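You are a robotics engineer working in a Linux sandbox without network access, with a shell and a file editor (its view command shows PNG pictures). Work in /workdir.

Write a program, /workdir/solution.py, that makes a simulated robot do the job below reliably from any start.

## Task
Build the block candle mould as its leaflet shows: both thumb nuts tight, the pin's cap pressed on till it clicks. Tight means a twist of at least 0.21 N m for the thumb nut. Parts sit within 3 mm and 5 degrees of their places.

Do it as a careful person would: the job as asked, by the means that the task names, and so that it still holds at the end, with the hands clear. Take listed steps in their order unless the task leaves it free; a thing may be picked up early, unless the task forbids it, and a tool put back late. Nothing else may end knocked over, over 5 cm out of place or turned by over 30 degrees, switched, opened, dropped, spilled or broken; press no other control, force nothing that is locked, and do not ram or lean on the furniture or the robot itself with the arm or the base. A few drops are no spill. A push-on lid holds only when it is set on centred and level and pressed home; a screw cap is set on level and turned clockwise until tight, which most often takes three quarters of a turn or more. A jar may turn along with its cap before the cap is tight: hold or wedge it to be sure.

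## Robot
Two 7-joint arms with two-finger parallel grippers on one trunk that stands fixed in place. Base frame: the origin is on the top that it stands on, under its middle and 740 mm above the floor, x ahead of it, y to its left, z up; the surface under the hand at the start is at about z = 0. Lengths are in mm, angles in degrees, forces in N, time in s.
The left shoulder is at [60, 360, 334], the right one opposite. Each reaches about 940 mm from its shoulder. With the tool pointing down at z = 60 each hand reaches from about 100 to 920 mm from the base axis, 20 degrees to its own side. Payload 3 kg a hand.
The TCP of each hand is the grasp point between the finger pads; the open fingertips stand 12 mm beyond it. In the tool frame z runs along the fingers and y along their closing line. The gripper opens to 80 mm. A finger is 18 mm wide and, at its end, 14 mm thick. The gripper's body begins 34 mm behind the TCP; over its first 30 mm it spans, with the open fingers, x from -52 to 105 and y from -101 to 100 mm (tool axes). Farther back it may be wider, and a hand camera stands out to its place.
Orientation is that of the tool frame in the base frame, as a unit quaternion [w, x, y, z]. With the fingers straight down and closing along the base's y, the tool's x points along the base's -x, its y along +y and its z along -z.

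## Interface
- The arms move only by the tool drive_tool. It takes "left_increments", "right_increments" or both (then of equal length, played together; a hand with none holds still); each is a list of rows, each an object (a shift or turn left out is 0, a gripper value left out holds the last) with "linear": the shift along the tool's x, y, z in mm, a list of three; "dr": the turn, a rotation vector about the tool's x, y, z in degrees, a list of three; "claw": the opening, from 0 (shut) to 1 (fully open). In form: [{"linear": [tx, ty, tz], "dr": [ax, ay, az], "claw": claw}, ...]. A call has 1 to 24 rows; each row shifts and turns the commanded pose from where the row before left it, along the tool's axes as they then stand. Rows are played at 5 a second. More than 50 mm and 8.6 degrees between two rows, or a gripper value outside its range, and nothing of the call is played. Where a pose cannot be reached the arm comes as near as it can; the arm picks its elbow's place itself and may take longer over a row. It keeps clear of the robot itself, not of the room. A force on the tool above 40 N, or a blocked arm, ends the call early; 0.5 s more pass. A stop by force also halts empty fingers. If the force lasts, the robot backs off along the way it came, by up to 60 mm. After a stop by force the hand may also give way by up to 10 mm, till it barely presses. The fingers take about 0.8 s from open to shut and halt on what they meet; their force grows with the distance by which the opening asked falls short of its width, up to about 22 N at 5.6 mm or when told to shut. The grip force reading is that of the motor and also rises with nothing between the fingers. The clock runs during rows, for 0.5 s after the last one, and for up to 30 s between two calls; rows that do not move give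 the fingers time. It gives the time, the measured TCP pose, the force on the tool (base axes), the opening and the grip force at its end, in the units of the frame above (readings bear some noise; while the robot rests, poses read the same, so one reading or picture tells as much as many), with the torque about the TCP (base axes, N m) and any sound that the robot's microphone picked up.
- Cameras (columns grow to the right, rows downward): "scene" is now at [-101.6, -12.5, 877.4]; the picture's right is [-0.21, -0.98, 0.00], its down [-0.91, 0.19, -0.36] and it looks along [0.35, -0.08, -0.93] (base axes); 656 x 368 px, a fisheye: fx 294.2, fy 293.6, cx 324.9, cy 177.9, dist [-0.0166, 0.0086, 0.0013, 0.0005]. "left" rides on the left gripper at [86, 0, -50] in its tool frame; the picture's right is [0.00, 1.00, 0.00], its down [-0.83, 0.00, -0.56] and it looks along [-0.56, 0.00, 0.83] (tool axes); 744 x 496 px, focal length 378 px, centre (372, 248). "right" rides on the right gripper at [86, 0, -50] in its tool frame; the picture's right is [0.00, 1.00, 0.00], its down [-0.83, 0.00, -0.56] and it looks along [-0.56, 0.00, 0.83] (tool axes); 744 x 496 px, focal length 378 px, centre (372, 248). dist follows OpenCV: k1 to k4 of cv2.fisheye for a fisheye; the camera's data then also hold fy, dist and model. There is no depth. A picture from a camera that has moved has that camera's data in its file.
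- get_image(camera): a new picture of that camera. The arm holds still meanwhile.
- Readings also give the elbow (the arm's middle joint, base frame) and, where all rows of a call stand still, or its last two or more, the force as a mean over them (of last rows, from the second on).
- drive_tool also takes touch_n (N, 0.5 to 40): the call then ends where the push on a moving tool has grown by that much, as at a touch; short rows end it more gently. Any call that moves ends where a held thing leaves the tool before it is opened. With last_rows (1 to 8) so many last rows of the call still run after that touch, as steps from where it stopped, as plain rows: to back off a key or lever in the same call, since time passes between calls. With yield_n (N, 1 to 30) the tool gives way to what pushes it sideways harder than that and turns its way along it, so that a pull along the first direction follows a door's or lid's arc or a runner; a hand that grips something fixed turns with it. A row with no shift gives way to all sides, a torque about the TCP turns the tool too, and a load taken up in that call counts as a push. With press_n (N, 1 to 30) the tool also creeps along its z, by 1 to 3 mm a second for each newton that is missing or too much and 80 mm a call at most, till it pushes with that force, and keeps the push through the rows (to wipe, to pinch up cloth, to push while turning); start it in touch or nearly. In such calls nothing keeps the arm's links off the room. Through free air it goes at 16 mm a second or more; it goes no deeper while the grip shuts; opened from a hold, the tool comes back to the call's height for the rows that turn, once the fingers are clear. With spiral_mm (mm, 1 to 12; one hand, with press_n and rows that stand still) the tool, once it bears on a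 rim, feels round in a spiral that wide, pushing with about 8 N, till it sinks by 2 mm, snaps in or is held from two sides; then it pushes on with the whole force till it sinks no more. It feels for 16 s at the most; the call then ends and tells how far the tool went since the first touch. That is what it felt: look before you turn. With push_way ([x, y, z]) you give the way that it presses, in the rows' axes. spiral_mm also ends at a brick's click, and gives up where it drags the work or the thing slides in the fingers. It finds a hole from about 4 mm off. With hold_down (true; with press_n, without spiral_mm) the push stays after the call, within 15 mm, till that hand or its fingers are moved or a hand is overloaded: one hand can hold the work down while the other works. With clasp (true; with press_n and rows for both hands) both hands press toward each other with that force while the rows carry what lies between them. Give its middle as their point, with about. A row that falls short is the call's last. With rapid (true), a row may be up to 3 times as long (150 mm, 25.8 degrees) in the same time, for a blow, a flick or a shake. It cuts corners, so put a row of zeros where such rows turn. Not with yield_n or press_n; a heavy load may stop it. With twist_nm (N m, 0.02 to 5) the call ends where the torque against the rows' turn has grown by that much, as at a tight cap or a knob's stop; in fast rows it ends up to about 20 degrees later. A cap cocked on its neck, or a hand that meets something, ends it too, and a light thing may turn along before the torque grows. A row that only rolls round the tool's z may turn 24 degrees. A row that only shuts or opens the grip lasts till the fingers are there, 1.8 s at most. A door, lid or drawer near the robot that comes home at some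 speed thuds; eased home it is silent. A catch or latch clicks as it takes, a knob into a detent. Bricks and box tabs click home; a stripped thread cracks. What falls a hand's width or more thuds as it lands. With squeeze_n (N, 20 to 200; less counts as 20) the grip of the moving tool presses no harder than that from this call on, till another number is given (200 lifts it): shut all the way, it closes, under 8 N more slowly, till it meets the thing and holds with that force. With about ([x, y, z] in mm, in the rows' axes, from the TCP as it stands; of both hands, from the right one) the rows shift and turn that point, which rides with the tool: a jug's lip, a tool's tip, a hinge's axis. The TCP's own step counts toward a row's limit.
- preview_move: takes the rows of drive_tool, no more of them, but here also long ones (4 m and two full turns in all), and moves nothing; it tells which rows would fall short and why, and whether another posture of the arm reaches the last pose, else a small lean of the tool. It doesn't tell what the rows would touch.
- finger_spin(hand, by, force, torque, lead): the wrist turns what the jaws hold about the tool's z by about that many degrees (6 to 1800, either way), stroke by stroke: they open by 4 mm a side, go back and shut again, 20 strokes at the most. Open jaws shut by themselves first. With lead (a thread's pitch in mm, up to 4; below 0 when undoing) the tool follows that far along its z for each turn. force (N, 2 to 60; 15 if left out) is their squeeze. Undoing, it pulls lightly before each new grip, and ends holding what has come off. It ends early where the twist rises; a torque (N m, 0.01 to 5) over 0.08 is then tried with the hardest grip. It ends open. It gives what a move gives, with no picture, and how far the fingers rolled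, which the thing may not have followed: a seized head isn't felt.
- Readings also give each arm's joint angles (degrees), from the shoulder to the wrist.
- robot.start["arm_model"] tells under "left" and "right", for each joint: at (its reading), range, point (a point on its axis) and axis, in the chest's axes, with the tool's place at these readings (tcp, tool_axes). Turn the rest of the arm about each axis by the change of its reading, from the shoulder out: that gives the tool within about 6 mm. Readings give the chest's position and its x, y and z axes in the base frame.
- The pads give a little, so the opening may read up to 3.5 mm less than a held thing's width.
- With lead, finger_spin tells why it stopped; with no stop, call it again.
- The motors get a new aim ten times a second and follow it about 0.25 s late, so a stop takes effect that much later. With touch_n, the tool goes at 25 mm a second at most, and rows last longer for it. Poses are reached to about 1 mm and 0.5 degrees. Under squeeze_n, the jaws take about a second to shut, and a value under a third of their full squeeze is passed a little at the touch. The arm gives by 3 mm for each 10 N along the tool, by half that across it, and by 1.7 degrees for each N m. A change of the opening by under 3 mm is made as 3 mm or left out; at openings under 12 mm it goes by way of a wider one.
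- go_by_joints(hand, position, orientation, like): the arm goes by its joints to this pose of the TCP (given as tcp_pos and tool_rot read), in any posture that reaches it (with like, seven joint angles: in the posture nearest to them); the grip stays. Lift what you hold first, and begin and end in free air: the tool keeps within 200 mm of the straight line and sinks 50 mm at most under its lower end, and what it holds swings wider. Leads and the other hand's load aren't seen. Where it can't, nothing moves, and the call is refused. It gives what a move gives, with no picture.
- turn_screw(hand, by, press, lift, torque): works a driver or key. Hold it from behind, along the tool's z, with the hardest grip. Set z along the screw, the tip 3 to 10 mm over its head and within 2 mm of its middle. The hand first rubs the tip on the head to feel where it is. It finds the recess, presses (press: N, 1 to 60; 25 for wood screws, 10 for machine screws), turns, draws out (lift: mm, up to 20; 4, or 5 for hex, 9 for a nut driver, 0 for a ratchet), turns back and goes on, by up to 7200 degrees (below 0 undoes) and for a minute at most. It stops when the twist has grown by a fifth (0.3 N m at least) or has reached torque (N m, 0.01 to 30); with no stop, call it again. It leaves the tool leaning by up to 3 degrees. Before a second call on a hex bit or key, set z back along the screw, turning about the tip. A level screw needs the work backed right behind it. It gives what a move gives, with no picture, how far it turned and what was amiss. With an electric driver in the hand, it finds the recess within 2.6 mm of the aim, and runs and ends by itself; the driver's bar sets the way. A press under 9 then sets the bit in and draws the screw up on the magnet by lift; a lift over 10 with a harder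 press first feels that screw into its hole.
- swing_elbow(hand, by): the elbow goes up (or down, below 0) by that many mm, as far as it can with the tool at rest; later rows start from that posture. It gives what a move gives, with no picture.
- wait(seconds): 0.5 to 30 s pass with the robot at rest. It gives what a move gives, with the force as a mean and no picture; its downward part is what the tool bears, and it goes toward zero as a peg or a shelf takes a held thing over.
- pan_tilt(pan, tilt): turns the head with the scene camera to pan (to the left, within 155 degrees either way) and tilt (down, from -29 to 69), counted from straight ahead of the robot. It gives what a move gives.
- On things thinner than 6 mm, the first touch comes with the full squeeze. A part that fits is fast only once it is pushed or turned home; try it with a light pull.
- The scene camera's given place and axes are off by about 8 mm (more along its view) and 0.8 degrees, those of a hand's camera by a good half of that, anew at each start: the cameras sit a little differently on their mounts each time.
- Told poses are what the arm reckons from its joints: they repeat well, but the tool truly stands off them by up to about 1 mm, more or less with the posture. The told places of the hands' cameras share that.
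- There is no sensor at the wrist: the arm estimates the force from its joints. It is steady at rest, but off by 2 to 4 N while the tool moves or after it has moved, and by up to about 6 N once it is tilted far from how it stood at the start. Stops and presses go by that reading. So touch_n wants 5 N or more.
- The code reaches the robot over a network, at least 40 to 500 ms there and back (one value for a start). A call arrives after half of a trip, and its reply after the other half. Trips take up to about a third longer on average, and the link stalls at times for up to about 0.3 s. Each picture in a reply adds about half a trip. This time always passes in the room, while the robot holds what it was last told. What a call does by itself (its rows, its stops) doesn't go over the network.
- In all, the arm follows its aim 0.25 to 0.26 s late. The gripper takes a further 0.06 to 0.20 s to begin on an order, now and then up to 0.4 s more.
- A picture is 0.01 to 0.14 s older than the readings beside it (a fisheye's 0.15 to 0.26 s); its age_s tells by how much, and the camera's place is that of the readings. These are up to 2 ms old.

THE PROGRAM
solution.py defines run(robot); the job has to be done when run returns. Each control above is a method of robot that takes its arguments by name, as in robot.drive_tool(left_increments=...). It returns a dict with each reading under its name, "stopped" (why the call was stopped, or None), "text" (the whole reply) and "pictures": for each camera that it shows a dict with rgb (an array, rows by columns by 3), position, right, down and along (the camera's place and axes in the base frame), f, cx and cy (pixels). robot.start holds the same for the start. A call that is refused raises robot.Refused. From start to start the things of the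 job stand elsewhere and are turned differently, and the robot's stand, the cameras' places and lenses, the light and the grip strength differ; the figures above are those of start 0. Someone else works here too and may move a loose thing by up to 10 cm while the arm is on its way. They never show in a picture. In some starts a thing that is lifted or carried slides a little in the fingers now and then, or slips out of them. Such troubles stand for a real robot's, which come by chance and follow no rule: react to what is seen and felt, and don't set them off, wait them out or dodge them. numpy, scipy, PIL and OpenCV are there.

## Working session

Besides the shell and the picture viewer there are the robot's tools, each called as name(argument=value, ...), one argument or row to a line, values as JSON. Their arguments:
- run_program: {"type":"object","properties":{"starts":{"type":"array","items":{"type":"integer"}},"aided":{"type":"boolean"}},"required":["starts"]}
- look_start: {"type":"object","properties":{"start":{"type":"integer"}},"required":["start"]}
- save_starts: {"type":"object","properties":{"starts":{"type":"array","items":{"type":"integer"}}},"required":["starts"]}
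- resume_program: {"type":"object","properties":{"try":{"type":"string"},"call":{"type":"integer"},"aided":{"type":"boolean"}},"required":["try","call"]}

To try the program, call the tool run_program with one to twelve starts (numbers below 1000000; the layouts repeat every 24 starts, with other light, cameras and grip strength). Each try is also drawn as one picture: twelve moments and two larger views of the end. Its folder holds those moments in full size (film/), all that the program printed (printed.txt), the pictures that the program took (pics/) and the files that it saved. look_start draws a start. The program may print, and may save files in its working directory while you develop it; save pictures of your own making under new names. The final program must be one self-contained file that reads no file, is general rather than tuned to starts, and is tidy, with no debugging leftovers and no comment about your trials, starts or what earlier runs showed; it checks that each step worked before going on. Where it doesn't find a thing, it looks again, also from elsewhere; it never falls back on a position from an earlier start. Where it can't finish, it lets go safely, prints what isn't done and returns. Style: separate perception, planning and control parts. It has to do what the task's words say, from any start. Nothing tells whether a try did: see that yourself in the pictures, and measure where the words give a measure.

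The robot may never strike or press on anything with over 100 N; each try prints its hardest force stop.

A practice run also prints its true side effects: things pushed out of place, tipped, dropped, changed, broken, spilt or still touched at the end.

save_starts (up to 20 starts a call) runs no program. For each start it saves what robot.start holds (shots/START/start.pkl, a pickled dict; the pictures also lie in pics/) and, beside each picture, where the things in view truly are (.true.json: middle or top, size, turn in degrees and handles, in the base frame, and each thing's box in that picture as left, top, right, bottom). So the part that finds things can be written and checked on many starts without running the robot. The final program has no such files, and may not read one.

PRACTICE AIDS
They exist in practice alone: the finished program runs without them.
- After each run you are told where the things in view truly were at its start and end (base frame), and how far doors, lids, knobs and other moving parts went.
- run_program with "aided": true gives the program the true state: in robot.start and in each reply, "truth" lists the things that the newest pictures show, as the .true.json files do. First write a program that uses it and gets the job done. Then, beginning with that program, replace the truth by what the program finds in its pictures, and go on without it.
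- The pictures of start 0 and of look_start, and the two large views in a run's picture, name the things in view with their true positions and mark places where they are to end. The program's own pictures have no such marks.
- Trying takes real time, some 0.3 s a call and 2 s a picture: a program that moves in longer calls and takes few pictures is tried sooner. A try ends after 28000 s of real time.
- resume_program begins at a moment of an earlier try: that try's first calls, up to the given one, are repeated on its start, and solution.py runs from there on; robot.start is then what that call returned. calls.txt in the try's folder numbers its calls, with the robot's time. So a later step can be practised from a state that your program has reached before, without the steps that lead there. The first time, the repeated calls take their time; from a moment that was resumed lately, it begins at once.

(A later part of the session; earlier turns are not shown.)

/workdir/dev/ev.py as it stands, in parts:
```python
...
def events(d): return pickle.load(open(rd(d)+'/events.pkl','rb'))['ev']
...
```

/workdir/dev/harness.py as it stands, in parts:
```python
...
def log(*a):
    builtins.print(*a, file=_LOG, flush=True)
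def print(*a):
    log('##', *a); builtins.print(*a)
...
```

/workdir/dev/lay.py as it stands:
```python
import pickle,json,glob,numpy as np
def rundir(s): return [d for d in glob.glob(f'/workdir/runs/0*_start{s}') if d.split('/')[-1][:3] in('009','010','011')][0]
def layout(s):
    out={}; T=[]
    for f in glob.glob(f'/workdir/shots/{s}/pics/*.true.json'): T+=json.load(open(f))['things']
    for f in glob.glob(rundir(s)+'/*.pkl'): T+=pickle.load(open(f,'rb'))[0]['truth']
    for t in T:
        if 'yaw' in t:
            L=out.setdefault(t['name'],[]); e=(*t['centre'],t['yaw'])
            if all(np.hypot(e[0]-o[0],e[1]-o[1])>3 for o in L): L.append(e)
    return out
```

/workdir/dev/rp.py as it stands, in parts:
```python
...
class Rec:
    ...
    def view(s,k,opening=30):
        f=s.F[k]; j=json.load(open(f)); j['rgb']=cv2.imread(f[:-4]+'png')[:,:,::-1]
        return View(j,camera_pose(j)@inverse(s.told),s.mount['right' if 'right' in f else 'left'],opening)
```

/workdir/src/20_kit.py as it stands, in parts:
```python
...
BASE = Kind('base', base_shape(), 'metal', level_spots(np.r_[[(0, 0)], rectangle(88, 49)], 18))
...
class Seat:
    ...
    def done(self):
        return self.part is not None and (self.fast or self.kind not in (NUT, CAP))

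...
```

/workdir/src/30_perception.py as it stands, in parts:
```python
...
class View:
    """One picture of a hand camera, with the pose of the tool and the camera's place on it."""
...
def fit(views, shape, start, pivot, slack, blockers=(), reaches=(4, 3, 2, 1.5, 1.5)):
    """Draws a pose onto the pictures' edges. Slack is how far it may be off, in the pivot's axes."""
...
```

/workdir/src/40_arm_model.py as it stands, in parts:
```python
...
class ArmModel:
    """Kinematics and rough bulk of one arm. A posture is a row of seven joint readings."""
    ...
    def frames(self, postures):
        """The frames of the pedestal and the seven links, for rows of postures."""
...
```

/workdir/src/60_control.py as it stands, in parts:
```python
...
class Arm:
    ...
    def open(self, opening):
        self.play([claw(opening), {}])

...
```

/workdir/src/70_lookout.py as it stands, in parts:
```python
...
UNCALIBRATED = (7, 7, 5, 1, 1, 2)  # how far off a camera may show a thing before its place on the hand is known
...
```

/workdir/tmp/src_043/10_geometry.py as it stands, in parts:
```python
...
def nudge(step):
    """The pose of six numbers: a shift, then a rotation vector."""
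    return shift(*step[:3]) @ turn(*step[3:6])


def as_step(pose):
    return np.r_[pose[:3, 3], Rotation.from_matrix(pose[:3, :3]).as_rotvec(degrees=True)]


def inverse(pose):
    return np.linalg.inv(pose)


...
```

```bash
cd /workdir; bash dev/sum.sh 048_start217 | cut -c1-1500; grep -n 'calibrated\|  at \|gauge\|^## \|ACCESS' runs/048_start217/log.txt | cut -c1-150 | tail -42; n=$(grep -n 'stands 2.6' runs/048_start217/log.txt | head -1 | cut -d: -f1); sed -n "$((n-22)),$((n))p" runs/048_start217/log.txt | cut -c1-200
```

```text
== 048_start217
<right 8 0.96 [0.75 -0.2 -11.49 -0.04 0.21 -0.48]> pad:r30(4) SLID[2.7 0.2 -1.1 0.0 -0.1 -0.1] pad:r30(7)>None sits[0.9 -0.4 1.9 -0.0 -0.0 0.2] pad:r30(3) SLID[1.0 0.0 -1.1 -0.1 1.6 0.1] p4.3 SPIRAL[-1.8 0.7 3.7 -0.7 1.3 1.4] pin:r(1) post:r(1) post:r(2) MOVED post[-0.1 0.1 -2.8 0.0 1.0 -0.1] p4.5 SPIRAL[0.4 3.1 1.1 1.0 0.6 -0.6] {Trouble: the post is held up at the mouth of its place.} SLID[-0.8 0.2 -1.1 0.0 -2.7 -0.0] post:r2(1) post:l12(4) post:l12(3) post:r(1) flut:r12d17(3) MOVED rack[1.5 -4.1 3.8 -0.0 -0.0 0.6] flut:r12d17(3) MOVED rack[-0.6 4.5 0.5 -0.0 -0.0 -0.1] smoo:r25d17(4) {Trouble: the right hand was stopped: stopped in row 6 (right hand): the held thing left the tool; the comma} {The smooth wall is no longer in the fingers.} <SEEK smooth wall [229.3 -182.8 5.5 4.8 -4.8 -91.9] 0.91 rack [0.34, 0.36, 0.69, 0.91]> {The smooth wall is found 4 mm from where it was thought to be, tilted by 6 degrees.} smoo:r38d17(4) MOVED smooth wall[-0.1 2.8 -0.6 0.7 0.3 0.4] smoo:r38d28(5) SLID[-3.5 0.4 4.1 -0.1 0.2 -0.2] fram:r(1) {Trouble: the frame is not seen where it should be.} <SEEK frame [408.1 -627.9 12.1 0.1 0.4 92.1] 0.67 None [0.65, 0.65, 0.67, 0.67]> {The frame is found 1 mm from where it was thought to be, tilted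 by 0 degrees.} fram:r(1) {Trouble: the frame is not seen where it should be.} <SEEK frame [408.2 -628.1 11.7 -0.9 -0.3 92.1] 0.73 None [0.7, 0.71, 0.72, 0.73]> {The frame is found 1 mm from where it was thought to be, tilted by 0 degrees.} fram:r(1) SLID[0.3 
44:  at [ 380.99 -414.37    3.63    0.29    0.35  137.21]
403:## Trouble: the post is held up at the mouth of its place.
517:calibrated left 7 0.18 [-3.65  1.39 -2.96  0.04 -0.02  0.09]
519:  at [ 301.12 -212.9    -0.21    0.03   -0.09  -92.47]
840:## Trouble: the right hand was stopped: stopped in row 6 (right hand): the held thing left the tool; the commanded pose is now the measured one.
841:## The smooth wall is no longer in the fingers.
894:## The smooth wall is found 4 mm from where it was thought to be, tilted by 6 degrees.
1071:## Trouble: the frame is not seen where it should be.
1122:## The frame is found 1 mm from where it was thought to be, tilted by 0 degrees.
1135:## Trouble: the frame is not seen where it should be.
1186:## The frame is found 1 mm from where it was thought to be, tilted by 0 degrees.
1417:ACCESS right 0 0.0
1434:  gauge 8.25
1592:  gauge 2.61
1594:## Trouble: a nut stands 2.6 mm over the bar and took its twist.
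1610:ACCESS right 0 0.1
1628:  gauge 2.91
1690:## Trouble: the nut is not seen on its stud.
1742:## The nut is found 2 mm from where it was thought to be, tilted by 4 degrees.
1768:ACCESS right 0 0.1
1786:  gauge 1.71
1827:  gauge 0.72
1895:ACCESS right 25 0.7
1911:  gauge 9.33
2093:  gauge 2.31
2095:## Trouble: a nut stands 2.3 mm over the bar and took its twist.
2109:ACCESS right 25 0.5
2126:  gauge 3.39
2203:  gauge 3.04
2205:## Trouble: a nut stands 3.0 mm over the bar and took its twist.
2219:ACCESS right 25 0.5
2237:  gauge 3.54
2311:  gauge 3.17
2313:## Trouble: a nut stands 3.2 mm over the bar and took its twist.
2327:ACCESS right 25 0.5
2344:  gauge 3.06
2409:  gauge 2.32
2411:## Trouble: a nut stands 2.3 mm over the bar and took its twist.
2425:ACCESS right 25 0.5
2442:  gauge 3.08
2508:  gauge 1.45
2608:## The mould is built.
869 1718s drive r 2  p [ 436.2 -467.5  141.5] z [-0.  0.] F [ 0.1 -3.1 -0.5] M [0.32 0.01 0.15] w 35.3   
870 1721s drive r 9 {'twist_nm': 0.25} p [ 436.2 -466.2  141.5] z [-0. -0.] F [-0.5 -0.7  0. ] M [-0.16 -0.09  0.32] w 25.4 [ -8  -4  -8 158  -2  27 -12] stopped in row 7 (right hand): the torque grew
  stroke {'twist_nm': 0.25} stopped in row 7 (right hand): the torque grew by the amount asked; the commanded pose is now the measured one 25.4 1 28
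871 1723s drive r 5  p [ 436.5 -467.5  141.3] z [-0. -0.] F [-2.  -0.2 -1.3] M [-0.06 -0.17  0.04] w 35.6   
872 1725s drive r 9 {'twist_nm': 0.25} p [ 436.5 -466.1  141. ] z [-0.01 -0.  ] F [ 1.2  1.7 -0.2] M [-0.14 -0.02  0.29] w 25.4 [ -8  -4  -8 158  -2  27 -12] stopped in row 7 (right hand): the torque 
  stroke {'twist_nm': 0.25} stopped in row 7 (right hand): the torque grew by the amount asked; the commanded pose is now the measured one 25.4 2 27
873 1727s drive r 5  p [ 436.  -467.1  141.7] z [-0. -0.] F [ 0.8 -0.5  1.1] M [0.08 0.02 0.05] w 35.6   
874 1730s drive r 9  p [ 436.7 -465.   141.5] z [ 0. -0.] F [3.4 8.3 0.3] M [0.04 0.04 0.16] w 26.7 [-10  -4  -6 158  -1  26  21]  
  stroke {} None 26.7 9 60
875 1733s drive r 9  p [ 436.1 -467.2  141.9] z [ 0. -0.] F [-1.2 -3.3  0.1] M [ 0.47 -0.14  0.12] w 35.6 [ -6  -5 -10 158  -2  26 -39]  
876 1736s drive r 9  p [ 437.  -465.   141.8] z [-0. -0.] F [2.3 5.8 0.2] M [ 0.07 -0.04  0.22] w 27.0 [-10  -4  -6 158  -1  26  20]  
  stroke {} None 27.0 6 60
877 1739s drive r 9  p [ 436.3 -467.   141.7] z [ 0. -0.] F [-0.8 -2.3 -0.3] M [0.18 0.01 0.11] w 35.6 [ -6  -4 -10 158  -2  26 -39]  
878 1742s drive r 9  p [ 436.7 -464.6  141.8] z [-0.  0.] F [ 1.6  6.5 -2.2] M [ 0.07 -0.2   0.12] w 27.0 [-10  -4  -6 158  -1  27  20]  
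  stroke {} None 27.0 7 60
879 1745s drive r 9  p [ 436.3 -467.2  142. ] z [ 0. -0.] F [ 0.  -1.6  0. ] M [0.16 0.13 0.16] w 35.6 [ -6  -5 -10 158  -2  26 -39]  
880 1747s drive r 6  p [ 436.3 -466.9  171.6] z [ 0.   -0.01] F [ 0.  -2.  -2.4] M [0.06 0.07 0.06] w 35.6   
881 1749s drive r 5  p [ 435.3 -468.4  211.1] z [-0. -0.] F [ 1.2 -1.3 -2.1] M [ 0.22  0.05 -0.02] w 35.6   
882 image right
   track 512 nut [882] d [-0.31  0.01 -0.64  0.   -0.01  0.  ] z 129.1 sup 0.88 72
  gauge 2.61
883 1751s drive r 7  p [ 435.5 -468.3  330.1] z [-0. -0.] F [-2.2 -1.5 -0.6] M [ 0.1  -0.18  0.06] w 35.6 [ -7 -28  -8 146  -4  61 -37]  
## Trouble: a nut stands 2.6 mm over the bar and took its twist.
```

```bash
cd /workdir; for s in 220 232 236 230 227 218 223 238 235 226; do echo -n "$s: "; grep 'gauge' runs/048_start$s/log.txt | awk '{printf "%s ", $2}'; echo; done; grep -n 'passed its limit' runs/048_start223/log.txt | cut -c1-250
```

```text
220: 6.62 0.85 5.55 0.38 
232: 6.52 1.58 6.32 1.37 
236: 5.96 0.62 6.5 0.28 
230: 6.3 0.33 6.87 0.44 0.57 
227: 7.12 -3.68 6.92 0.8 
218: 6.77 2.45 0.15 0.33 7.0 1.33 
223: 6.36 0.88 
238: 6.16 0.28 7.1 1.19 
235: 6.54 1.35 
226: 6.22 0.86 6.44 1.24 
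1633:897 1739s drive r 13 {'press_n': 8, 'push_way': [-0.7325319023493317, -0.0016588222362122762, 0.6807306812163363]} p [ 615.8 -453.    15.1] z [0.68 0.28] F [ 0.9 -1.  -1.5] M [ 0.18 -0.15  0.06] w 0.0 [ -8  35  -4 124 127  34  24] stopped in row
```

```bash
cd /workdir; grep -n 'track\|calibrated\|  at ' runs/048_start217/log.txt | head -14 | cut -c1-170; for s in 220 231 232 236 230 227 218 223 238 235 226; do echo -n "$s: "; grep -A2 'calibrated' runs/048_start$s/log.txt | grep -v 'track\|^--' | tr -s ' ' | tr '\n' ' '; echo; done; python3 dev/ev.py 048_start217 0.6 0 0 1 2 3 4 5 6 7
```

```text
13:   track 0 base [12] d [-1.22  1.8  -6.59  0.66  0.51  0.37] z -8.2 sup 0.96 480
17:   track 1 base [15] d [-0.3  -2.2  -6.26  0.41  0.32  0.32] z -7.9 sup 0.89 547
21:   track 2 base [18] d [-2.06  3.3  -5.33  0.36  0.42  0.37] z -7.0 sup 0.99 483
25:   track 3 base [21] d [-5.66 -1.1  -5.1   0.24  0.85  0.29] z -6.8 sup 0.95 529
29:   track 4 base [24] d [-2.26 -2.55 -4.89  0.26  0.68  0.24] z -6.5 sup 0.96 481
33:   track 5 base [27] d [-2.26 -0.35 -5.93  0.57  0.93  0.4 ] z -7.6 sup 0.94 478
37:   track 6 base [30] d [ 1.66  2.05 -6.76  0.53  0.49  0.4 ] z -8.4 sup 0.95 480
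41:   track 7 base [33] d [ 3.49  1.9  -7.25  0.48 -0.    0.21] z -8.9 sup 0.95 479
42:calibrated right 8 0.96 [  0.75  -0.2  -11.49  -0.04   0.21  -0.48]
43:   track 8 base [12, 15, 18, 21, 24, 27, 30, 33] d [ 0.14 -0.01  5.26  0.53  0.35  0.83] z 3.6 sup 0.76 3954
44:  at [ 380.99 -414.37    3.63    0.29    0.35  137.21]
71:   track 9 pad [47] d [ 4.12  4.8   0.37 -0.    0.   -0.16] z 0.4 sup 1.0 112
74:   track 10 pad [47, 49] d [ 4.4   3.66  2.7  -0.    0.   -0.04] z 2.7 sup 0.76 224
75:   track 11 pad [47, 49] d [4.44 3.66 2.95 0.01 0.   0.  ] z 2.9 sup 0.8 224
220: calibrated right 7 0.33 [-1.83 3.64 5.47 0.43 -0.11 0.18]  at [ 323.76 -410.86 -0.16 -0.16 -0.06 80.23] calibrated left 7 0.16 [-0.88 1.41 5.27 -0.45 0.31 0.3 ]  at [ 282. -206.31 -0.43 0.03 -0.11 -85.41] 
231: calibrated right 7 0.17 [-4.51 4.16 -2.28 0.08 -0.07 0.18]  at [ 325.46 -393.45 0.28 0.06 -0.06 48.74] 
232: calibrated right 9 0.32 [-1.12 -3.11 5.25 -0.03 -0.43 0.2 ]  at [ 309.72 -168.24 0.39 0.03 0.01 97.15] calibrated left 9 0.16 [ 2.15 3.58 4.74 -0.09 0.43 -0.08]  at [257.14 64.6 -0.27 -0.11 0.05 -99.61] 
236: calibrated right 7 0.39 [-1.73 1.05 -0.35 0.02 0.02 -0.29]  at [ 307.39 -414.14 -0.66 -0.15 0.26 11.08] calibrated left 8 0.17 [ 3.21 -1.65 3.97 0.24 0.07 0.08]  at [ 257.82 -182.46 -0.73 -0.1 0.01 -86.33] 
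230: calibrated right 9 0.22 [ 1.27 -2.77 9.99 -0.3 -0.26 -0.01]  at [303.22 -81.14 -0.4 0.03 0.05 88.71] calibrated left 9 0.13 [-4.7 1.39 -3.21 0.08 -0.26 0.22]  at [355.46 119.21 -0.54 0.08 0.01 -92.74] 
227: calibrated right 9 0.26 [-2.77 0.17 -1.8 0.31 -0.41 -0.18]  at [ 319.81 -158.04 0.4 -0.1 0.1 91.74] calibrated left 9 0.15 [-1.9 -1.25 1.21 -0.11 0.35 0.44]  at [241.92 62.05 -0.38 -0.04 0.01 -96.95] 
218: calibrated right 8 0.2 [-1.82 2.33 0.86 0.18 0.07 0.15]  at [ 384.99 -111.43 0.73 0.03 -0.05 91.62] calibrated left 9 0.12 [-1.16 1.71 3.39 -0.06 0.35 0.06]  at [357.43 91.97 -0.51 -0.02 -0.11 -85.34] 
223: calibrated right 9 0.31 [ 2.56 2.4 1.51 -0.38 -0.47 -0.29]  at [ 259.77 -130.02 -0.68 -0.04 0.08 26.74] calibrated left 9 0.2 [ 1.12 -0.99 -6.51 -0.05 -0.19 0.13]  at [208.36 87.66 -0.54 0.04 0.17 -99.32] 
238: calibrated right 9 0.16 [-0.98 -0.99 6.74 -0.28 0.18 -0.47]  at [178.03 -53.28 -0.07 -0. 0. 126.21] calibrated left 8 0.13 [-1.38 -0.8 6.73 -0.03 -0.22 0.21]  at [343.99 180.22 -0.35 -0.06 -0.2 -91.32] 
235: calibrated right 9 0.28 [-0.04 2.74 2.05 0.45 -0.29 -0.3 ]  at [ 349.69 -123.5 0.27 0.05 0.09 151.37] calibrated left 9 0.13 [ 2.43 -5. 3.82 -0.03 0.15 -0.1 ]  at [226.23 100.09 -0.24 -0.09 -0.02 -90.59] 
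226: calibrated right 8 0.17 [-1.44 0.71 3.29 -0.17 0.04 0.34]  at [ 363.9 -397.81 0.41 -0.06 -0.01 36.48] calibrated left 7 0.14 [ 1.42 -2.77 0.63 0.08 0.24 0.16]  at [ 351.03 -196.65 -0.7 -0.02 -0.15 -89.08] 
```

View /workdir/tmp/m.png

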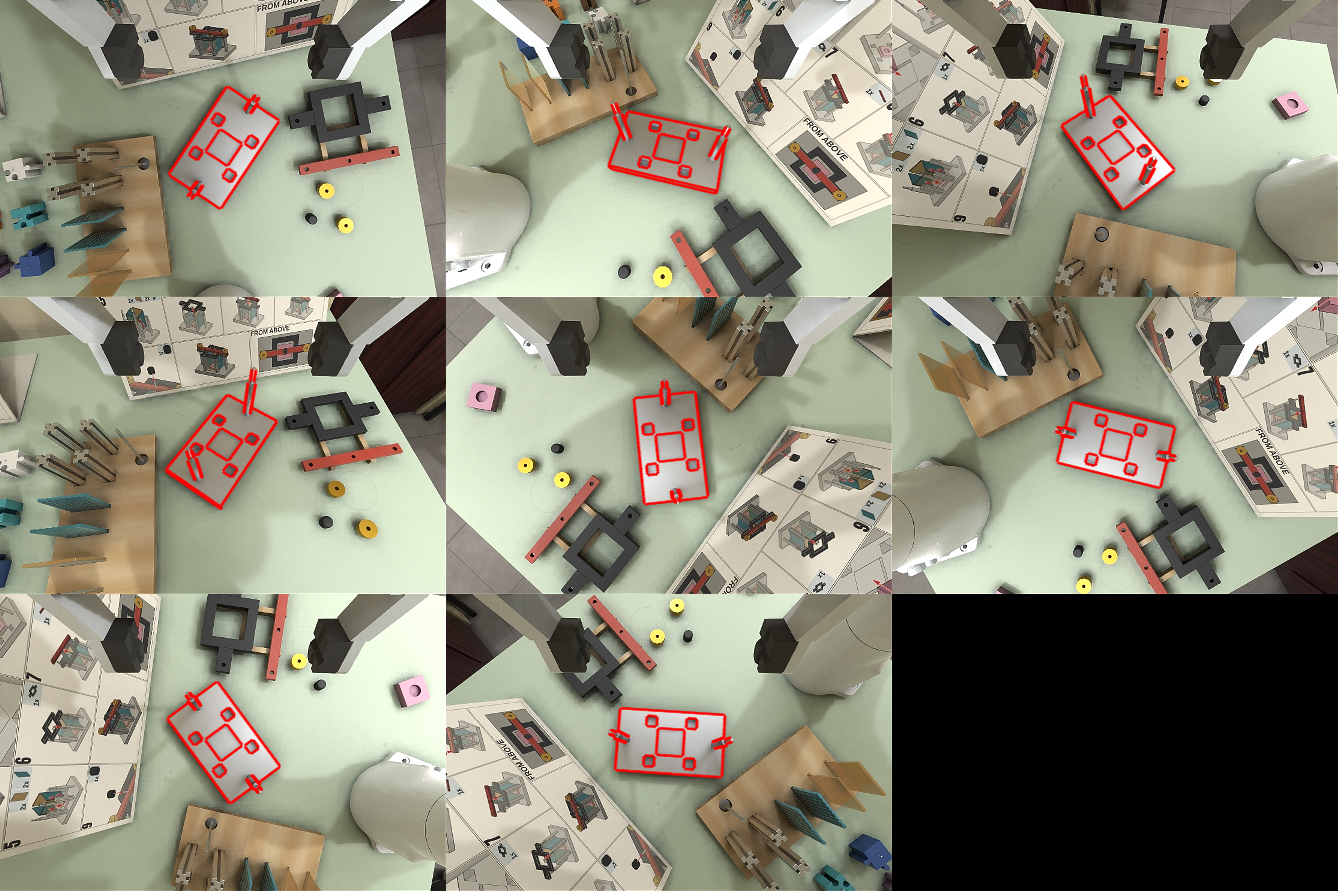

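```bash
cd /workdir; cat > tmp/e11.py <<'EOF'
exec(open('/workdir/dev/env.py').read())
import types,glob,pickle
def load(run):
    E=pickle.load(open(f'/workdir/runs/{run}/events.pkl','rb'))['ev']; sets=[]; cur=[]
    for e in E:
        if len(e['views'])==1 and tuple(e['slack'])==UNCALIBRATED: cur.append(e)
        elif cur: sets.append([c for c in cur if c['support']>0.6]); cur=[]
    out=[]
    for s in sets:
        vs=[types.SimpleNamespace(tool=e['views'][0][2],mount=e['views'][0][3],camera=e['views'][0][2]@e['views'][0][3]) for e in s]
        out.append((vs,[e['pose'] for e in s],s[0]['name']))
    return out
def solve(views,poses,mode):
    def misses(steps):
        mount, pose = views[0].mount @ nudge(steps[:6]), poses[0] @ nudge(steps[6:])
        return np.array([as_step(inverse(pose) @ view.tool @ mount @ inverse(view.camera) @ seen) for view, seen in zip(views, poses)])
    def weighed(steps):
        r=np.r_[(misses(steps) / [0.25, 0.25, 0.35, 0.15, 0.15, 0.05]).ravel(), steps[:6] / [5, 5, 5, 0.35, 0.35, 0.35]]
        return np.r_[r,(poses[0]@nudge(steps[6:]))[2,3]/0.6] if 'z' in mode else r
    x=np.zeros(12)
    if 'L' in mode: x=least_squares(weighed,x,method='lm').x
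    r=least_squares(weighed,x,loss='soft_l1',**(dict(diff_step=None) )); x=r.x
    m=misses(x); return x[:6].round(2),round((poses[0]@nudge(x[6:]))[2,3],2),round(float(np.sqrt(np.mean(m[:,:3]**2))),2),round(r.cost,1),r.nfev,r.status,m
if __name__=='__main__':
  np.set_printoptions(suppress=True,precision=2,linewidth=200)
  for run in sys.argv[1:]:
    for vs,ps,n in load(run)[:1]:
        for mode in ('','L','Lz'):
            r=solve(vs,ps,mode); print(run,n,mode,*r[:-1])
        print(r[-1])
EOF
OMP_NUM_THREADS=1 python3 tmp/e11.py 048_start217
```

```text
048_start217 base  [  0.75  -0.2  -11.49  -0.04   0.21  -0.48] 3.41 0.96 54.7 14 2
048_start217 base L [  0.75  -0.2  -11.49  -0.04   0.21  -0.48] 3.41 0.96 54.7 14 4
048_start217 base Lz [ 0.58 -0.3  -9.33 -0.04  0.22 -0.52] 1.24 0.91 57.9 7 2
[[ 0.06 -0.09 -0.14  0.03 -0.11  0.01]
 [ 0.98  1.64 -0.49 -0.05 -0.23  0.01]
 [-0.43 -0.52  0.42 -0.04 -0.08  0.05]
 [-1.03 -0.59  0.36 -0.17  0.37 -0.03]
 [-2.66 -0.34  1.52  0.02  0.08 -0.1 ]
 [-0.06  0.12  0.51  0.16  0.17  0.04]
 [ 0.45  0.18 -0.31 -0.04  0.12  0.04]
 [ 1.44  0.97 -0.81  0.09 -0.36 -0.13]]
```

```bash
cd /workdir; grep -H 'calibrated right' runs/*/log.txt | awk '{split($1,a,"/"); split(a[2],b,"start"); printf "%s L%d n%s s%s z%s\n", a[2], b[2]%24, $3, $4, $0}' | sed 's/ z.*\[/ [/' | sort -t' ' -k4.2 -n -r | head -14; grep -v 'track' runs/048_start217/log.txt | sed -n 1,34p | grep go_by | cut -c1-170
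```

```text
048_start217 L1 n8 s0.96 [  0.75  -0.2  -11.49  -0.04   0.21  -0.48]
042_start19 L19 n8 s0.58 [ 2.12 -0.1  -8.89  0.77 -0.16  0.04]
041_start19 L19 n8 s0.57 [ 2.43 -0.14 -8.4   0.77 -0.21  0.15]
039_start8 L8 n9 s0.51 [-2.    4.39  2.22 -0.14 -0.32 -0.  ]
040_start23 L23 n9 s0.49 [ 5.18 -1.48 -2.6   0.01 -0.2   0.31]
040_start8 L8 n9 s0.46 [-1.76  4.21  2.27 -0.17 -0.34  0.01]
041_start17 L17 n9 s0.42 [ 0.18 -1.22 -0.54  0.01 -0.3   0.43]
048_start236 L20 n7 s0.39 [-1.73  1.05 -0.35  0.02  0.02 -0.29]
040_start3 L3 n9 s0.38 [-2.67 -0.2   6.54 -0.03 -0.07  0.46]
038_start57 L9 n8 s0.38 [-3.67 -0.59  2.52 -0.38  0.07  0.19]
040_start7 L7 n9 s0.36 [ 3.86  0.48 -7.55  0.08  0.22 -0.21]
038_start66 L18 n9 s0.36 [ 0.91 -6.97 -2.81 -0.12  0.4  -0.47]
048_start220 L4 n7 s0.33 [-1.83  3.64  5.47  0.43 -0.11  0.18]
040_start10 L10 n8 s0.33 [-1.59  0.88 -2.39  0.1  -0.43  0.21]
3 6s go_by l 0  p [299.5 360.2 539.7] z [-0.  0.] F [ 0.4 -0.6  0.9] M [ 0.09 -0.09  0.02] w 80.0 [  0 -54   0 132   0 102   0]  
4 8s go_by r 0  p [ 391.6 -430.7  509.1] z [-0.56  0.  ] F [-0.1 -0.4 -0.8] M [ 0.19 -0.12 -0.09] w 80.0 [ -5 -16  -3 108  -6 122  -9]  
7 12s go_by r 0  p [391.1 -60.3 508.7] z [-0.56  0.  ] F [-0.3 -1.2  1.3] M [ 0.19 -0.24 -0.29] w 80.0 [ 12  -2  20  94  20 116  36]  
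10 21s go_by r 0  p [ 421.9 -422.7  326.7] z [-0.55  0.1 ] F [ 2.8 -1.2  0. ] M [ 0.18  0.14 -0.21] w 80.0 [ -2  -9  -8 127  -1  96   1]  
13 25s go_by r 0  p [ 343.7 -482.2  320.7] z [-0.1  -0.18] F [ 0.1 -0.3 -0.3] M [ 0.04 -0.09 -0.01] w 80.0 [-19 -42   2 158 -11  67 -73]  
16 31s go_by r 0  p [ 366.6 -339.   320.2] z [-0.03  0.21] F [-0.7 -2.1 -0.9] M [ 0.21 -0.21 -0.17] w 80.0 [ -1 -43  -2 159  12  67  73]  
19 34s go_by r 0  p [ 284.6 -398.4  314.7] z [-0.14  0.03] F [ 0.2 -1.5  1.2] M [ 0.16 -0.09 -0.02] w 80.0 [ 33 -70 -36 164 -29  90  33]  
22 40s go_by r 0  p [ 368.3 -398.7  329.4] z [ 0.32 -0.38] F [-1.3 -1.7 -2.2] M [-0.08  0.11  0.3 ] w 80.0 [ 63 -82 -43 166 -72  99 -80]  
25 44s go_by r 0  p [ 402.5 -378.3  326.9] z [-0.28 -0.49] F [ 1.5 -0.9 -0.9] M [ 0.06  0.18 -0.08] w 80.0 [ 10 -22   2 143 -25  84 -42]  
28 48s go_by r 0  p [ 388.1 -456.   327.6] z [-0.1   0.55] F [-1.3  0.5  0.9] M [-0.34 -0.08 -0.18] w 80.0 [-30 -23   0 143  25  84  41]  
31 52s go_by r 0  p [ 367.9 -430.   328.9] z [0.32 0.38] F [ 1.6 -1.   1.8] M [-0.12  0.25  0.07] w 80.0 [-78 -64  40 160  62  94  63]  
```

```bash
cd /workdir; cat > tmp/e12.py <<'EOF'
exec(open('/workdir/tmp/e11.py').read().split("if __name__")[0])
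import re
st=pickle.load(open('/workdir/shots/0/start.pkl','rb'))
M={s:ArmModel(st['arm_model'][s],np.array(st['chest position'])) for s in ('left','right')}
np.set_printoptions(suppress=True,precision=2,linewidth=200)
def load2(run):
    E=pickle.load(open(f'/workdir/runs/{run}/events.pkl','rb'))['ev']; Q={}; last=None
    for l in open(f'/workdir/runs/{run}/log.txt'):
        m=re.match(r'(\d+) \d+s go_by (\w) .* w [\d.]+ \[([^\]]*)\]',l)
        if m: last=(m[2],np.array(m[3].split(),float))
        m=re.match(r'(\d+) image',l)
        if m: Q[int(m[1])]=last
    sets=[];cur=[]
    for e in E:
        if len(e['views'])==1 and tuple(e['slack'])==UNCALIBRATED: cur.append(e)
        elif cur: sets.append([c for c in cur if c['support']>0.6]); cur=[]
    out=[]
    for s in sets:
        if len(s)<5: continue
        vs=[types.SimpleNamespace(tool=e['views'][0][2],mount=e['views'][0][3],camera=e['views'][0][2]@e['views'][0][3],q=Q[e['views'][0][0]][1],side='left' if Q[e['views'][0][0]][0]=='l' else 'right') for e in s]
        out.append((vs,[e['pose'] for e in s],s[0]['name']))
    return out
def solve2(views,poses,sq,sz,loss='soft_l1',sd=(0.25,0.25,0.35,0.15,0.15,0.05)):
    model=M[views[0].side]; Q=np.array([v.q for v in views]); T0=inverse(model.frames(Q)[-1]) if False else np.linalg.inv(model.frames(Q)[-1])
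    def misses(x):
        mount, pose = views[0].mount @ nudge(x[:6]), poses[0] @ nudge(x[6:12]); D=T0@model.frames(Q+x[12:]*sq)[-1]
        return np.array([as_step(inverse(pose) @ v.tool @ d @ mount @ inverse(v.camera) @ s) for v,s,d in zip(views,poses,D)])
    def weighed(x):
        return np.r_[(misses(x)/sd).ravel(), x[:6]/[5,5,5,.35,.35,.35], x[12:], np.full(16,(poses[0]@nudge(x[6:12]))[2,3]/sz/4)]
    x=least_squares(weighed,np.zeros(19),loss=loss).x; m=misses(x)
    return x[:6].round(2),round((poses[0]@nudge(x[6:12]))[2,3],2),round(float(np.sqrt(np.mean(m[:,:3]**2))),2),(x[12:]*sq).round(2),m
if __name__=='__main__':
  for run in sys.argv[1:]:
    for vs,ps,n in load2(run)[:1]:
        for sq,sz in ((0,99),(0,0.4),(0.1,99),(0.1,0.4),(0.5,99)):
            r=solve2(vs,ps,sq,sz); print(run,n,sq,sz,*r[:-1])
EOF
OMP_NUM_THREADS=1 python3 tmp/e12.py 048_start217 042_start19 039_start8 040_start23 048_start230 048_start236
```

```text
048_start217 base 0 99 [  0.75  -0.2  -11.49  -0.04   0.21  -0.48] 3.41 0.96 [0. 0. 0. 0. 0. 0. 0.]
048_start217 base 0 0.4 [ 0.56 -0.33 -8.37 -0.04  0.22 -0.52] 0.29 0.92 [0. 0. 0. 0. 0. 0. 0.]
048_start217 base 0.1 99 [ 0.76 -0.03 -7.09  0.03  0.06 -0.24] -0.2 0.14 [ 0.01 -0.06 -0.1  -0.07  0.27 -0.   -0.02]
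048_start217 base 0.1 0.4 [ 0.76  0.   -7.24  0.03  0.06 -0.24] -0.05 0.14 [ 0.01 -0.06 -0.1  -0.07  0.27  0.   -0.02]
048_start217 base 0.5 99 [ 0.93 -0.06 -6.96  0.03 -0.03 -0.16] -0.24 0.14 [ 0.13 -0.07 -0.1  -0.08  0.28  0.   -0.21]
042_start19 base 0 99 [ 2.12 -0.1  -8.89  0.77 -0.16  0.04] 1.54 0.58 [0. 0. 0. 0. 0. 0. 0.]
042_start19 base 0 0.4 [ 2.13 -0.35 -7.75  0.77 -0.16  0.04] 0.34 0.59 [0. 0. 0. 0. 0. 0. 0.]
042_start19 base 0.1 99 [ 1.95 -0.6  -7.36  0.8  -0.15 -0.03] 0.43 0.25 [-0.   -0.12 -0.08  0.03  0.06 -0.14  0.01]
042_start19 base 0.1 0.4 [ 1.96 -0.65 -7.05  0.81 -0.15 -0.02] 0.09 0.25 [-0.   -0.11 -0.08  0.03  0.06 -0.15  0.01]
042_start19 base 0.5 99 [ 1.9  -0.61 -7.36  0.8  -0.12 -0.05] 0.37 0.25 [-0.04 -0.12 -0.07  0.04  0.07 -0.15  0.07]
039_start8 base 0 99 [-2.    4.39  2.22 -0.14 -0.32 -0.  ] -0.26 0.51 [0. 0. 0. 0. 0. 0. 0.]
039_start8 base 0 0.4 [-2.01  4.41  2.04 -0.14 -0.32 -0.01] -0.07 0.51 [0. 0. 0. 0. 0. 0. 0.]
039_start8 base 0.1 99 [-1.73  4.37  2.38 -0.08 -0.35  0.  ] -0.31 0.36 [ 0.01 -0.   -0.05 -0.02  0.03 -0.11  0.01]
039_start8 base 0.1 0.4 [-1.74  4.4   2.23 -0.08 -0.35  0.  ] -0.1 0.37 [ 0.01 -0.01 -0.06 -0.02  0.03 -0.1   0.01]
039_start8 base 0.5 99 [-1.84  4.35  2.34 -0.08 -0.29 -0.07] -0.37 0.35 [ 0.27  0.02 -0.06 -0.02  0.03 -0.13  0.12]
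040_start23 base 0 99 [ 5.18 -1.48 -2.6   0.01 -0.2   0.31] -0.83 0.49 [0. 0. 0. 0. 0. 0. 0.]
040_start23 base 0 0.4 [ 5.18 -1.43 -3.14  0.01 -0.2   0.31] -0.25 0.48 [0. 0. 0. 0. 0. 0. 0.]
040_start23 base 0.1 99 [ 5.12 -1.46 -2.87  0.   -0.19  0.32] -0.31 0.42 [ 0.    0.07  0.01 -0.1   0.02  0.02  0.03]
040_start23 base 0.1 0.4 [ 5.12 -1.44 -2.96  0.   -0.19  0.32] -0.06 0.42 [ 0.    0.06  0.01 -0.11  0.03  0.03  0.03]
040_start23 base 0.5 99 [ 4.7  -1.51 -3.41 -0.01 -0.02  0.14] -0.31 0.36 [ 0.1   0.25  0.   -0.21  0.03  0.04  0.37]
048_start230 base 0 99 [ 1.27 -2.77  9.99 -0.3  -0.26 -0.01] -0.52 0.22 [0. 0. 0. 0. 0. 0. 0.]
048_start230 base 0 0.4 [ 1.29 -2.73  9.66 -0.3  -0.26 -0.02] -0.18 0.23 [0. 0. 0. 0. 0. 0. 0.]
048_start230 base 0.1 99 [ 1.25 -2.83 10.18 -0.28 -0.24 -0.08] -0.06 0.14 [-0.   -0.02 -0.05 -0.08 -0.02 -0.01  0.  ]
048_start230 base 0.1 0.4 [ 1.25 -2.83 10.15 -0.28 -0.24 -0.08] -0.02 0.14 [-0.   -0.02 -0.05 -0.09 -0.02 -0.01  0.  ]
048_start230 base 0.5 99 [ 1.2  -2.83 10.18 -0.28 -0.22 -0.11] 0.02 0.14 [-0.05 -0.02 -0.06 -0.1  -0.02 -0.01  0.05]
048_start236 base 0 99 [-1.73  1.05 -0.35  0.02  0.02 -0.29] -0.31 0.39 [0. 0. 0. 0. 0. 0. 0.]
048_start236 base 0 0.4 [-1.73  1.07 -0.55  0.02  0.02 -0.29] -0.09 0.4 [0. 0. 0. 0. 0. 0. 0.]
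048_start236 base 0.1 99 [-1.89  0.99  0.15  0.02  0.   -0.16] -0.61 0.31 [-0.01 -0.    0.11 -0.03  0.1   0.01 -0.01]
048_start236 base 0.1 0.4 [-1.89  1.07 -0.33  0.02  0.   -0.15] -0.1 0.33 [-0.01 -0.02  0.1  -0.02  0.1   0.02 -0.01]
048_start236 base 0.5 99 [-1.9   1.    0.31  0.02 -0.05 -0.08] -0.73 0.3 [-0.18  0.01  0.14 -0.04  0.16  0.03 -0.1 ]
```

```bash
cd /workdir; cat dev/ev.py | head -20; cat > tmp/e13.py <<'EOF'
exec(open('/workdir/tmp/e12.py').read().split("def solve2")[0])
def solve3(views,poses,sq,level):
    model=M[views[0].side]; Q=np.array([v.q for v in views]); T0=np.linalg.inv(model.frames(Q)[-1])
    def misses(x):
        mount, pose = views[0].mount @ nudge(x[:6]), poses[0] @ nudge(x[6:12]); D=T0@model.frames(Q+x[12:]*sq)[-1]
        return np.array([as_step(inverse(pose) @ v.tool @ d @ mount @ inverse(v.camera) @ s) for v,s,d in zip(views,poses,D)])
    def weighed(x):
        P=poses[0]@nudge(x[6:12])
        return np.r_[(misses(x)/[0.25,0.25,0.35,0.15,0.15,0.05]).ravel(), x[:6]/[5,5,5,.35,.35,.35], x[12:], level*P[2,[0,1,3]]/[0.001,0.001,0.3]]
    x=least_squares(weighed,np.zeros(19),loss='soft_l1').x
    return views[0].mount@nudge(x[:6]),x[12:]*sq
for run in sys.argv[1:]:
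    cal={vs[0].side:(vs,ps) for vs,ps,n in load2(run)}
    E=pickle.load(open(f'/workdir/runs/{run}/events.pkl','rb'))['ev']; Q={}; last={}
    for l in open(f'/workdir/runs/{run}/log.txt'):
        m=re.match(r'(\d+) \d+s \w+ (\w) .* w [\d.]+ \[([^\]]*)\]',l)
        if m: last[m[2]]=np.array(m[3].split(),float)
        m=re.match(r'(\d+) image (\w)',l)
        if m: Q[int(m[1])]=(m[2],last[m[2]])
    obs=[]; done=set()
    for e in E:
        if e['name']=='base' and tuple(e['slack'])!=UNCALIBRATED and e['points']>150*len(e['views']) and len(e['views'])<4:
            k,(f,cx,cy),tool,mount,op=e['views'][-1]
            if k in done or Q[k][0]!='r' or len(obs)>=26: continue
            done.add(k); v=View(dict(rgb=cv2.imread(f'/workdir/runs/{run}/v{k}.png')[:,:,::-1],f=f,cx=cx,cy=cy),tool,mount,op); v.in_front=e['fronts'][-1]
            s=fit([v],BASE.shape,e['pose'],e['pose'],np.array([5,5,5,1,1,2]),e['blockers'],(4,3,2,1.5,1.5))
            if s.support>0.8 and s.points>150: obs.append((tool,Q[k][1],inverse(v.camera)@s.pose))
    row=f'{run} n={len(obs)}'
    for sq,level in ((0,0),(0,1),(0.1,0),(0.1,1)):
        mount,e=solve3(*cal['right'],sq,level); md=M['right']
        P=np.array([t@inverse(md.frames(q)[-1][0])@md.frames(q+e)[-1][0]@mount@c for t,q,c in obs])
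        xy=P[:,:2,3]-np.median(P[:,:2,3],axis=0)
        row+=f' | xy {np.sqrt((xy**2).sum(1).mean()):.2f} z {np.sqrt((P[:,2,3]**2).mean()):.2f} t {np.degrees(np.sqrt((P[:,2,:2]**2).sum(1).mean())):.2f}'
    print(row,e.round(2),flush=True)
EOF
(OMP_NUM_THREADS=1 python3 tmp/e13.py 048_start217 048_start230 048_start236 048_start232 048_start227 048_start218 > tmp/p1.txt 2>&1 & OMP_NUM_THREADS=1 python3 tmp/e13.py 048_start223 048_start238 048_start235 048_start226 041_start19 040_start8 040_start23 > tmp/p2.txt 2>&1; wait); cat tmp/p1.txt tmp/p2.txt
```

```text
exec(open('/workdir/dev/env.py').read())
KINDS = {k.name: k for k in (BASE, RACK, REST, LEAFLET, PAD, PIN, POST, FLUTED_WALL, SMOOTH_WALL, FRAME, BAR, NUT, CAP)}
def rd(x): return x if '/' in x else sorted(glob.glob(f'/workdir/runs/{x}*'))[0]
def events(d): return pickle.load(open(rd(d)+'/events.pkl','rb'))['ev']
def evview(d,v):
    n,k,tool,mount,op=v
    if isinstance(k,str):
        f=sorted(glob.glob(f'{rd(d)}/pics/*_{k}.png'))[(n-3)//3][:-4]; j=json.load(open(f+'.json')); j['rgb']=cv2.imread(f+'.png')[:,:,::-1]
    else: j=dict(f=k[0],cx=k[1],cy=k[2],rgb=cv2.imread(f'{rd(d)}/v{n}.png')[:,:,::-1])
    return View(j,tool,mount,op)
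if __name__=='__main__' and sys.argv[0].endswith('ev.py'):
    import os; os.system('rm -f /workdir/tmp/m.png')
    # ev.py run scale half  ids(a+b)...
    d=sys.argv[1]; E=events(d); sc=float(sys.argv[2]); h=int(sys.argv[3]); ims=[]
    for a in sys.argv[4:]:
        es=[E[int(i)] for i in a.split('+')]; v=evview(d,es[0]['views'][-1]); e=es[-1]
        c=e['pose'][:3,3] if e['pivot'] is None else e['pivot'][:3,3]
        ims.append(draw(v,[(KINDS[x['name']].shape,x['pose']) for x in es],sc,(c,h) if h else None,e['blockers'] if len(es)==1 else ()))
    grid(ims,min(len(ims),max(1,int(1600//ims[0].shape[1]))))
Traceback (most recent call last):
  File "/workdir/tmp/e13.py", line 22, in <module>
    if e['name']=='base' and tuple(e['slack'])!=UNCALIBRATED and e['points']>150*len(e['views']) and len(e['views'])<4:
                                                                 ~^^^^^^^^^^
KeyError: 'points'
Traceback (most recent call last):
  File "/workdir/tmp/e13.py", line 22, in <module>
    if e['name']=='base' and tuple(e['slack'])!=UNCALIBRATED and e['points']>150*len(e['views']) and len(e['views'])<4:
                                                                 ~^^^^^^^^^^
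KeyError: 'points'
```

```bash
cd /workdir; sed -i "s/ and e\['points'\]>150\*len(e\['views'\])//" tmp/e13.py; (OMP_NUM_THREADS=1 python3 tmp/e13.py 048_start217 048_start230 048_start236 048_start232 048_start227 048_start218 > tmp/p1.txt 2>&1 & OMP_NUM_THREADS=1 python3 tmp/e13.py 048_start223 048_start238 048_start235 048_start226 041_start19 040_start8 040_start23 > tmp/p2.txt 2>&1; wait); cat tmp/p1.txt tmp/p2.txt
```

```text
048_start217 n=26 | xy 1.96 z 3.67 t 0.43 | xy 1.69 z 1.04 t 0.43 | xy 0.53 z 0.67 t 0.29 | xy 0.56 z 0.72 t 0.28 [ 0.01 -0.06 -0.1  -0.07  0.27  0.   -0.02]
048_start230 n=26 | xy 0.39 z 0.45 t 0.12 | xy 0.45 z 0.54 t 0.12 | xy 0.32 z 0.38 t 0.12 | xy 0.32 z 0.42 t 0.11 [-0.   -0.01 -0.05 -0.08 -0.03 -0.01  0.  ]
048_start236 n=26 | xy 13.93 z 0.53 t 0.19 | xy 13.91 z 0.53 t 0.18 | xy 14.03 z 0.80 t 0.18 | xy 14.02 z 0.32 t 0.17 [-0.01 -0.02  0.1  -0.01  0.11  0.03 -0.01]
048_start232 n=26 | xy 0.74 z 0.90 t 0.20 | xy 0.61 z 0.54 t 0.20 | xy 0.77 z 0.85 t 0.17 | xy 0.61 z 0.47 t 0.17 [-0.   -0.03  0.03  0.03 -0.01 -0.    0.02]
048_start227 n=26 | xy 0.72 z 0.96 t 0.21 | xy 0.72 z 0.79 t 0.21 | xy 0.54 z 1.27 t 0.19 | xy 0.46 z 0.99 t 0.19 [-0.    0.08 -0.01 -0.01  0.05  0.   -0.  ]
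048_start218 n=26 | xy 0.60 z 1.12 t 0.26 | xy 0.55 z 0.65 t 0.25 | xy 0.60 z 0.97 t 0.27 | xy 0.59 z 0.58 t 0.24 [ 0.    0.08 -0.01  0.01 -0.05 -0.05  0.  ]
048_start223 n=26 | xy 0.44 z 0.82 t 0.23 | xy 0.36 z 0.76 t 0.23 | xy 0.47 z 0.92 t 0.23 | xy 0.40 z 0.78 t 0.23 [ 0.01 -0.01  0.02 -0.02  0.    0.    0.  ]
048_start238 n=26 | xy 0.40 z 0.79 t 0.26 | xy 0.40 z 0.76 t 0.26 | xy 0.40 z 0.77 t 0.26 | xy 0.40 z 0.76 t 0.26 [-0.    0.01  0.01  0.    0.01 -0.   -0.03]
048_start235 n=26 | xy 0.29 z 0.58 t 0.21 | xy 0.24 z 0.35 t 0.21 | xy 0.30 z 0.36 t 0.19 | xy 0.29 z 0.35 t 0.20 [ 0.   -0.01 -0.02  0.04  0.02  0.02 -0.  ]
048_start226 n=26 | xy 0.55 z 0.46 t 0.19 | xy 0.55 z 0.30 t 0.19 | xy 0.44 z 0.47 t 0.18 | xy 0.43 z 0.32 t 0.18 [-0.01  0.02 -0.01 -0.03  0.03 -0.01  0.02]
041_start19 n=6 | xy 0.20 z 1.51 t 0.46 | xy 0.20 z 0.83 t 0.43 | xy 0.20 z 0.26 t 0.28 | xy 0.20 z 0.38 t 0.25 [-0.   -0.12 -0.09  0.02  0.04 -0.16  0.01]
040_start8 n=26 | xy 0.41 z 0.72 t 0.28 | xy 0.49 z 0.65 t 0.29 | xy 0.50 z 0.73 t 0.30 | xy 0.52 z 0.63 t 0.30 [ 0.01  0.01 -0.04  0.05  0.02 -0.12  0.01]
040_start23 n=26 | xy 0.65 z 1.30 t 0.32 | xy 0.47 z 0.77 t 0.32 | xy 0.55 z 0.87 t 0.33 | xy 0.53 z 0.71 t 0.33 [ 0.    0.09  0.01 -0.12  0.02  0.03  0.03]
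```

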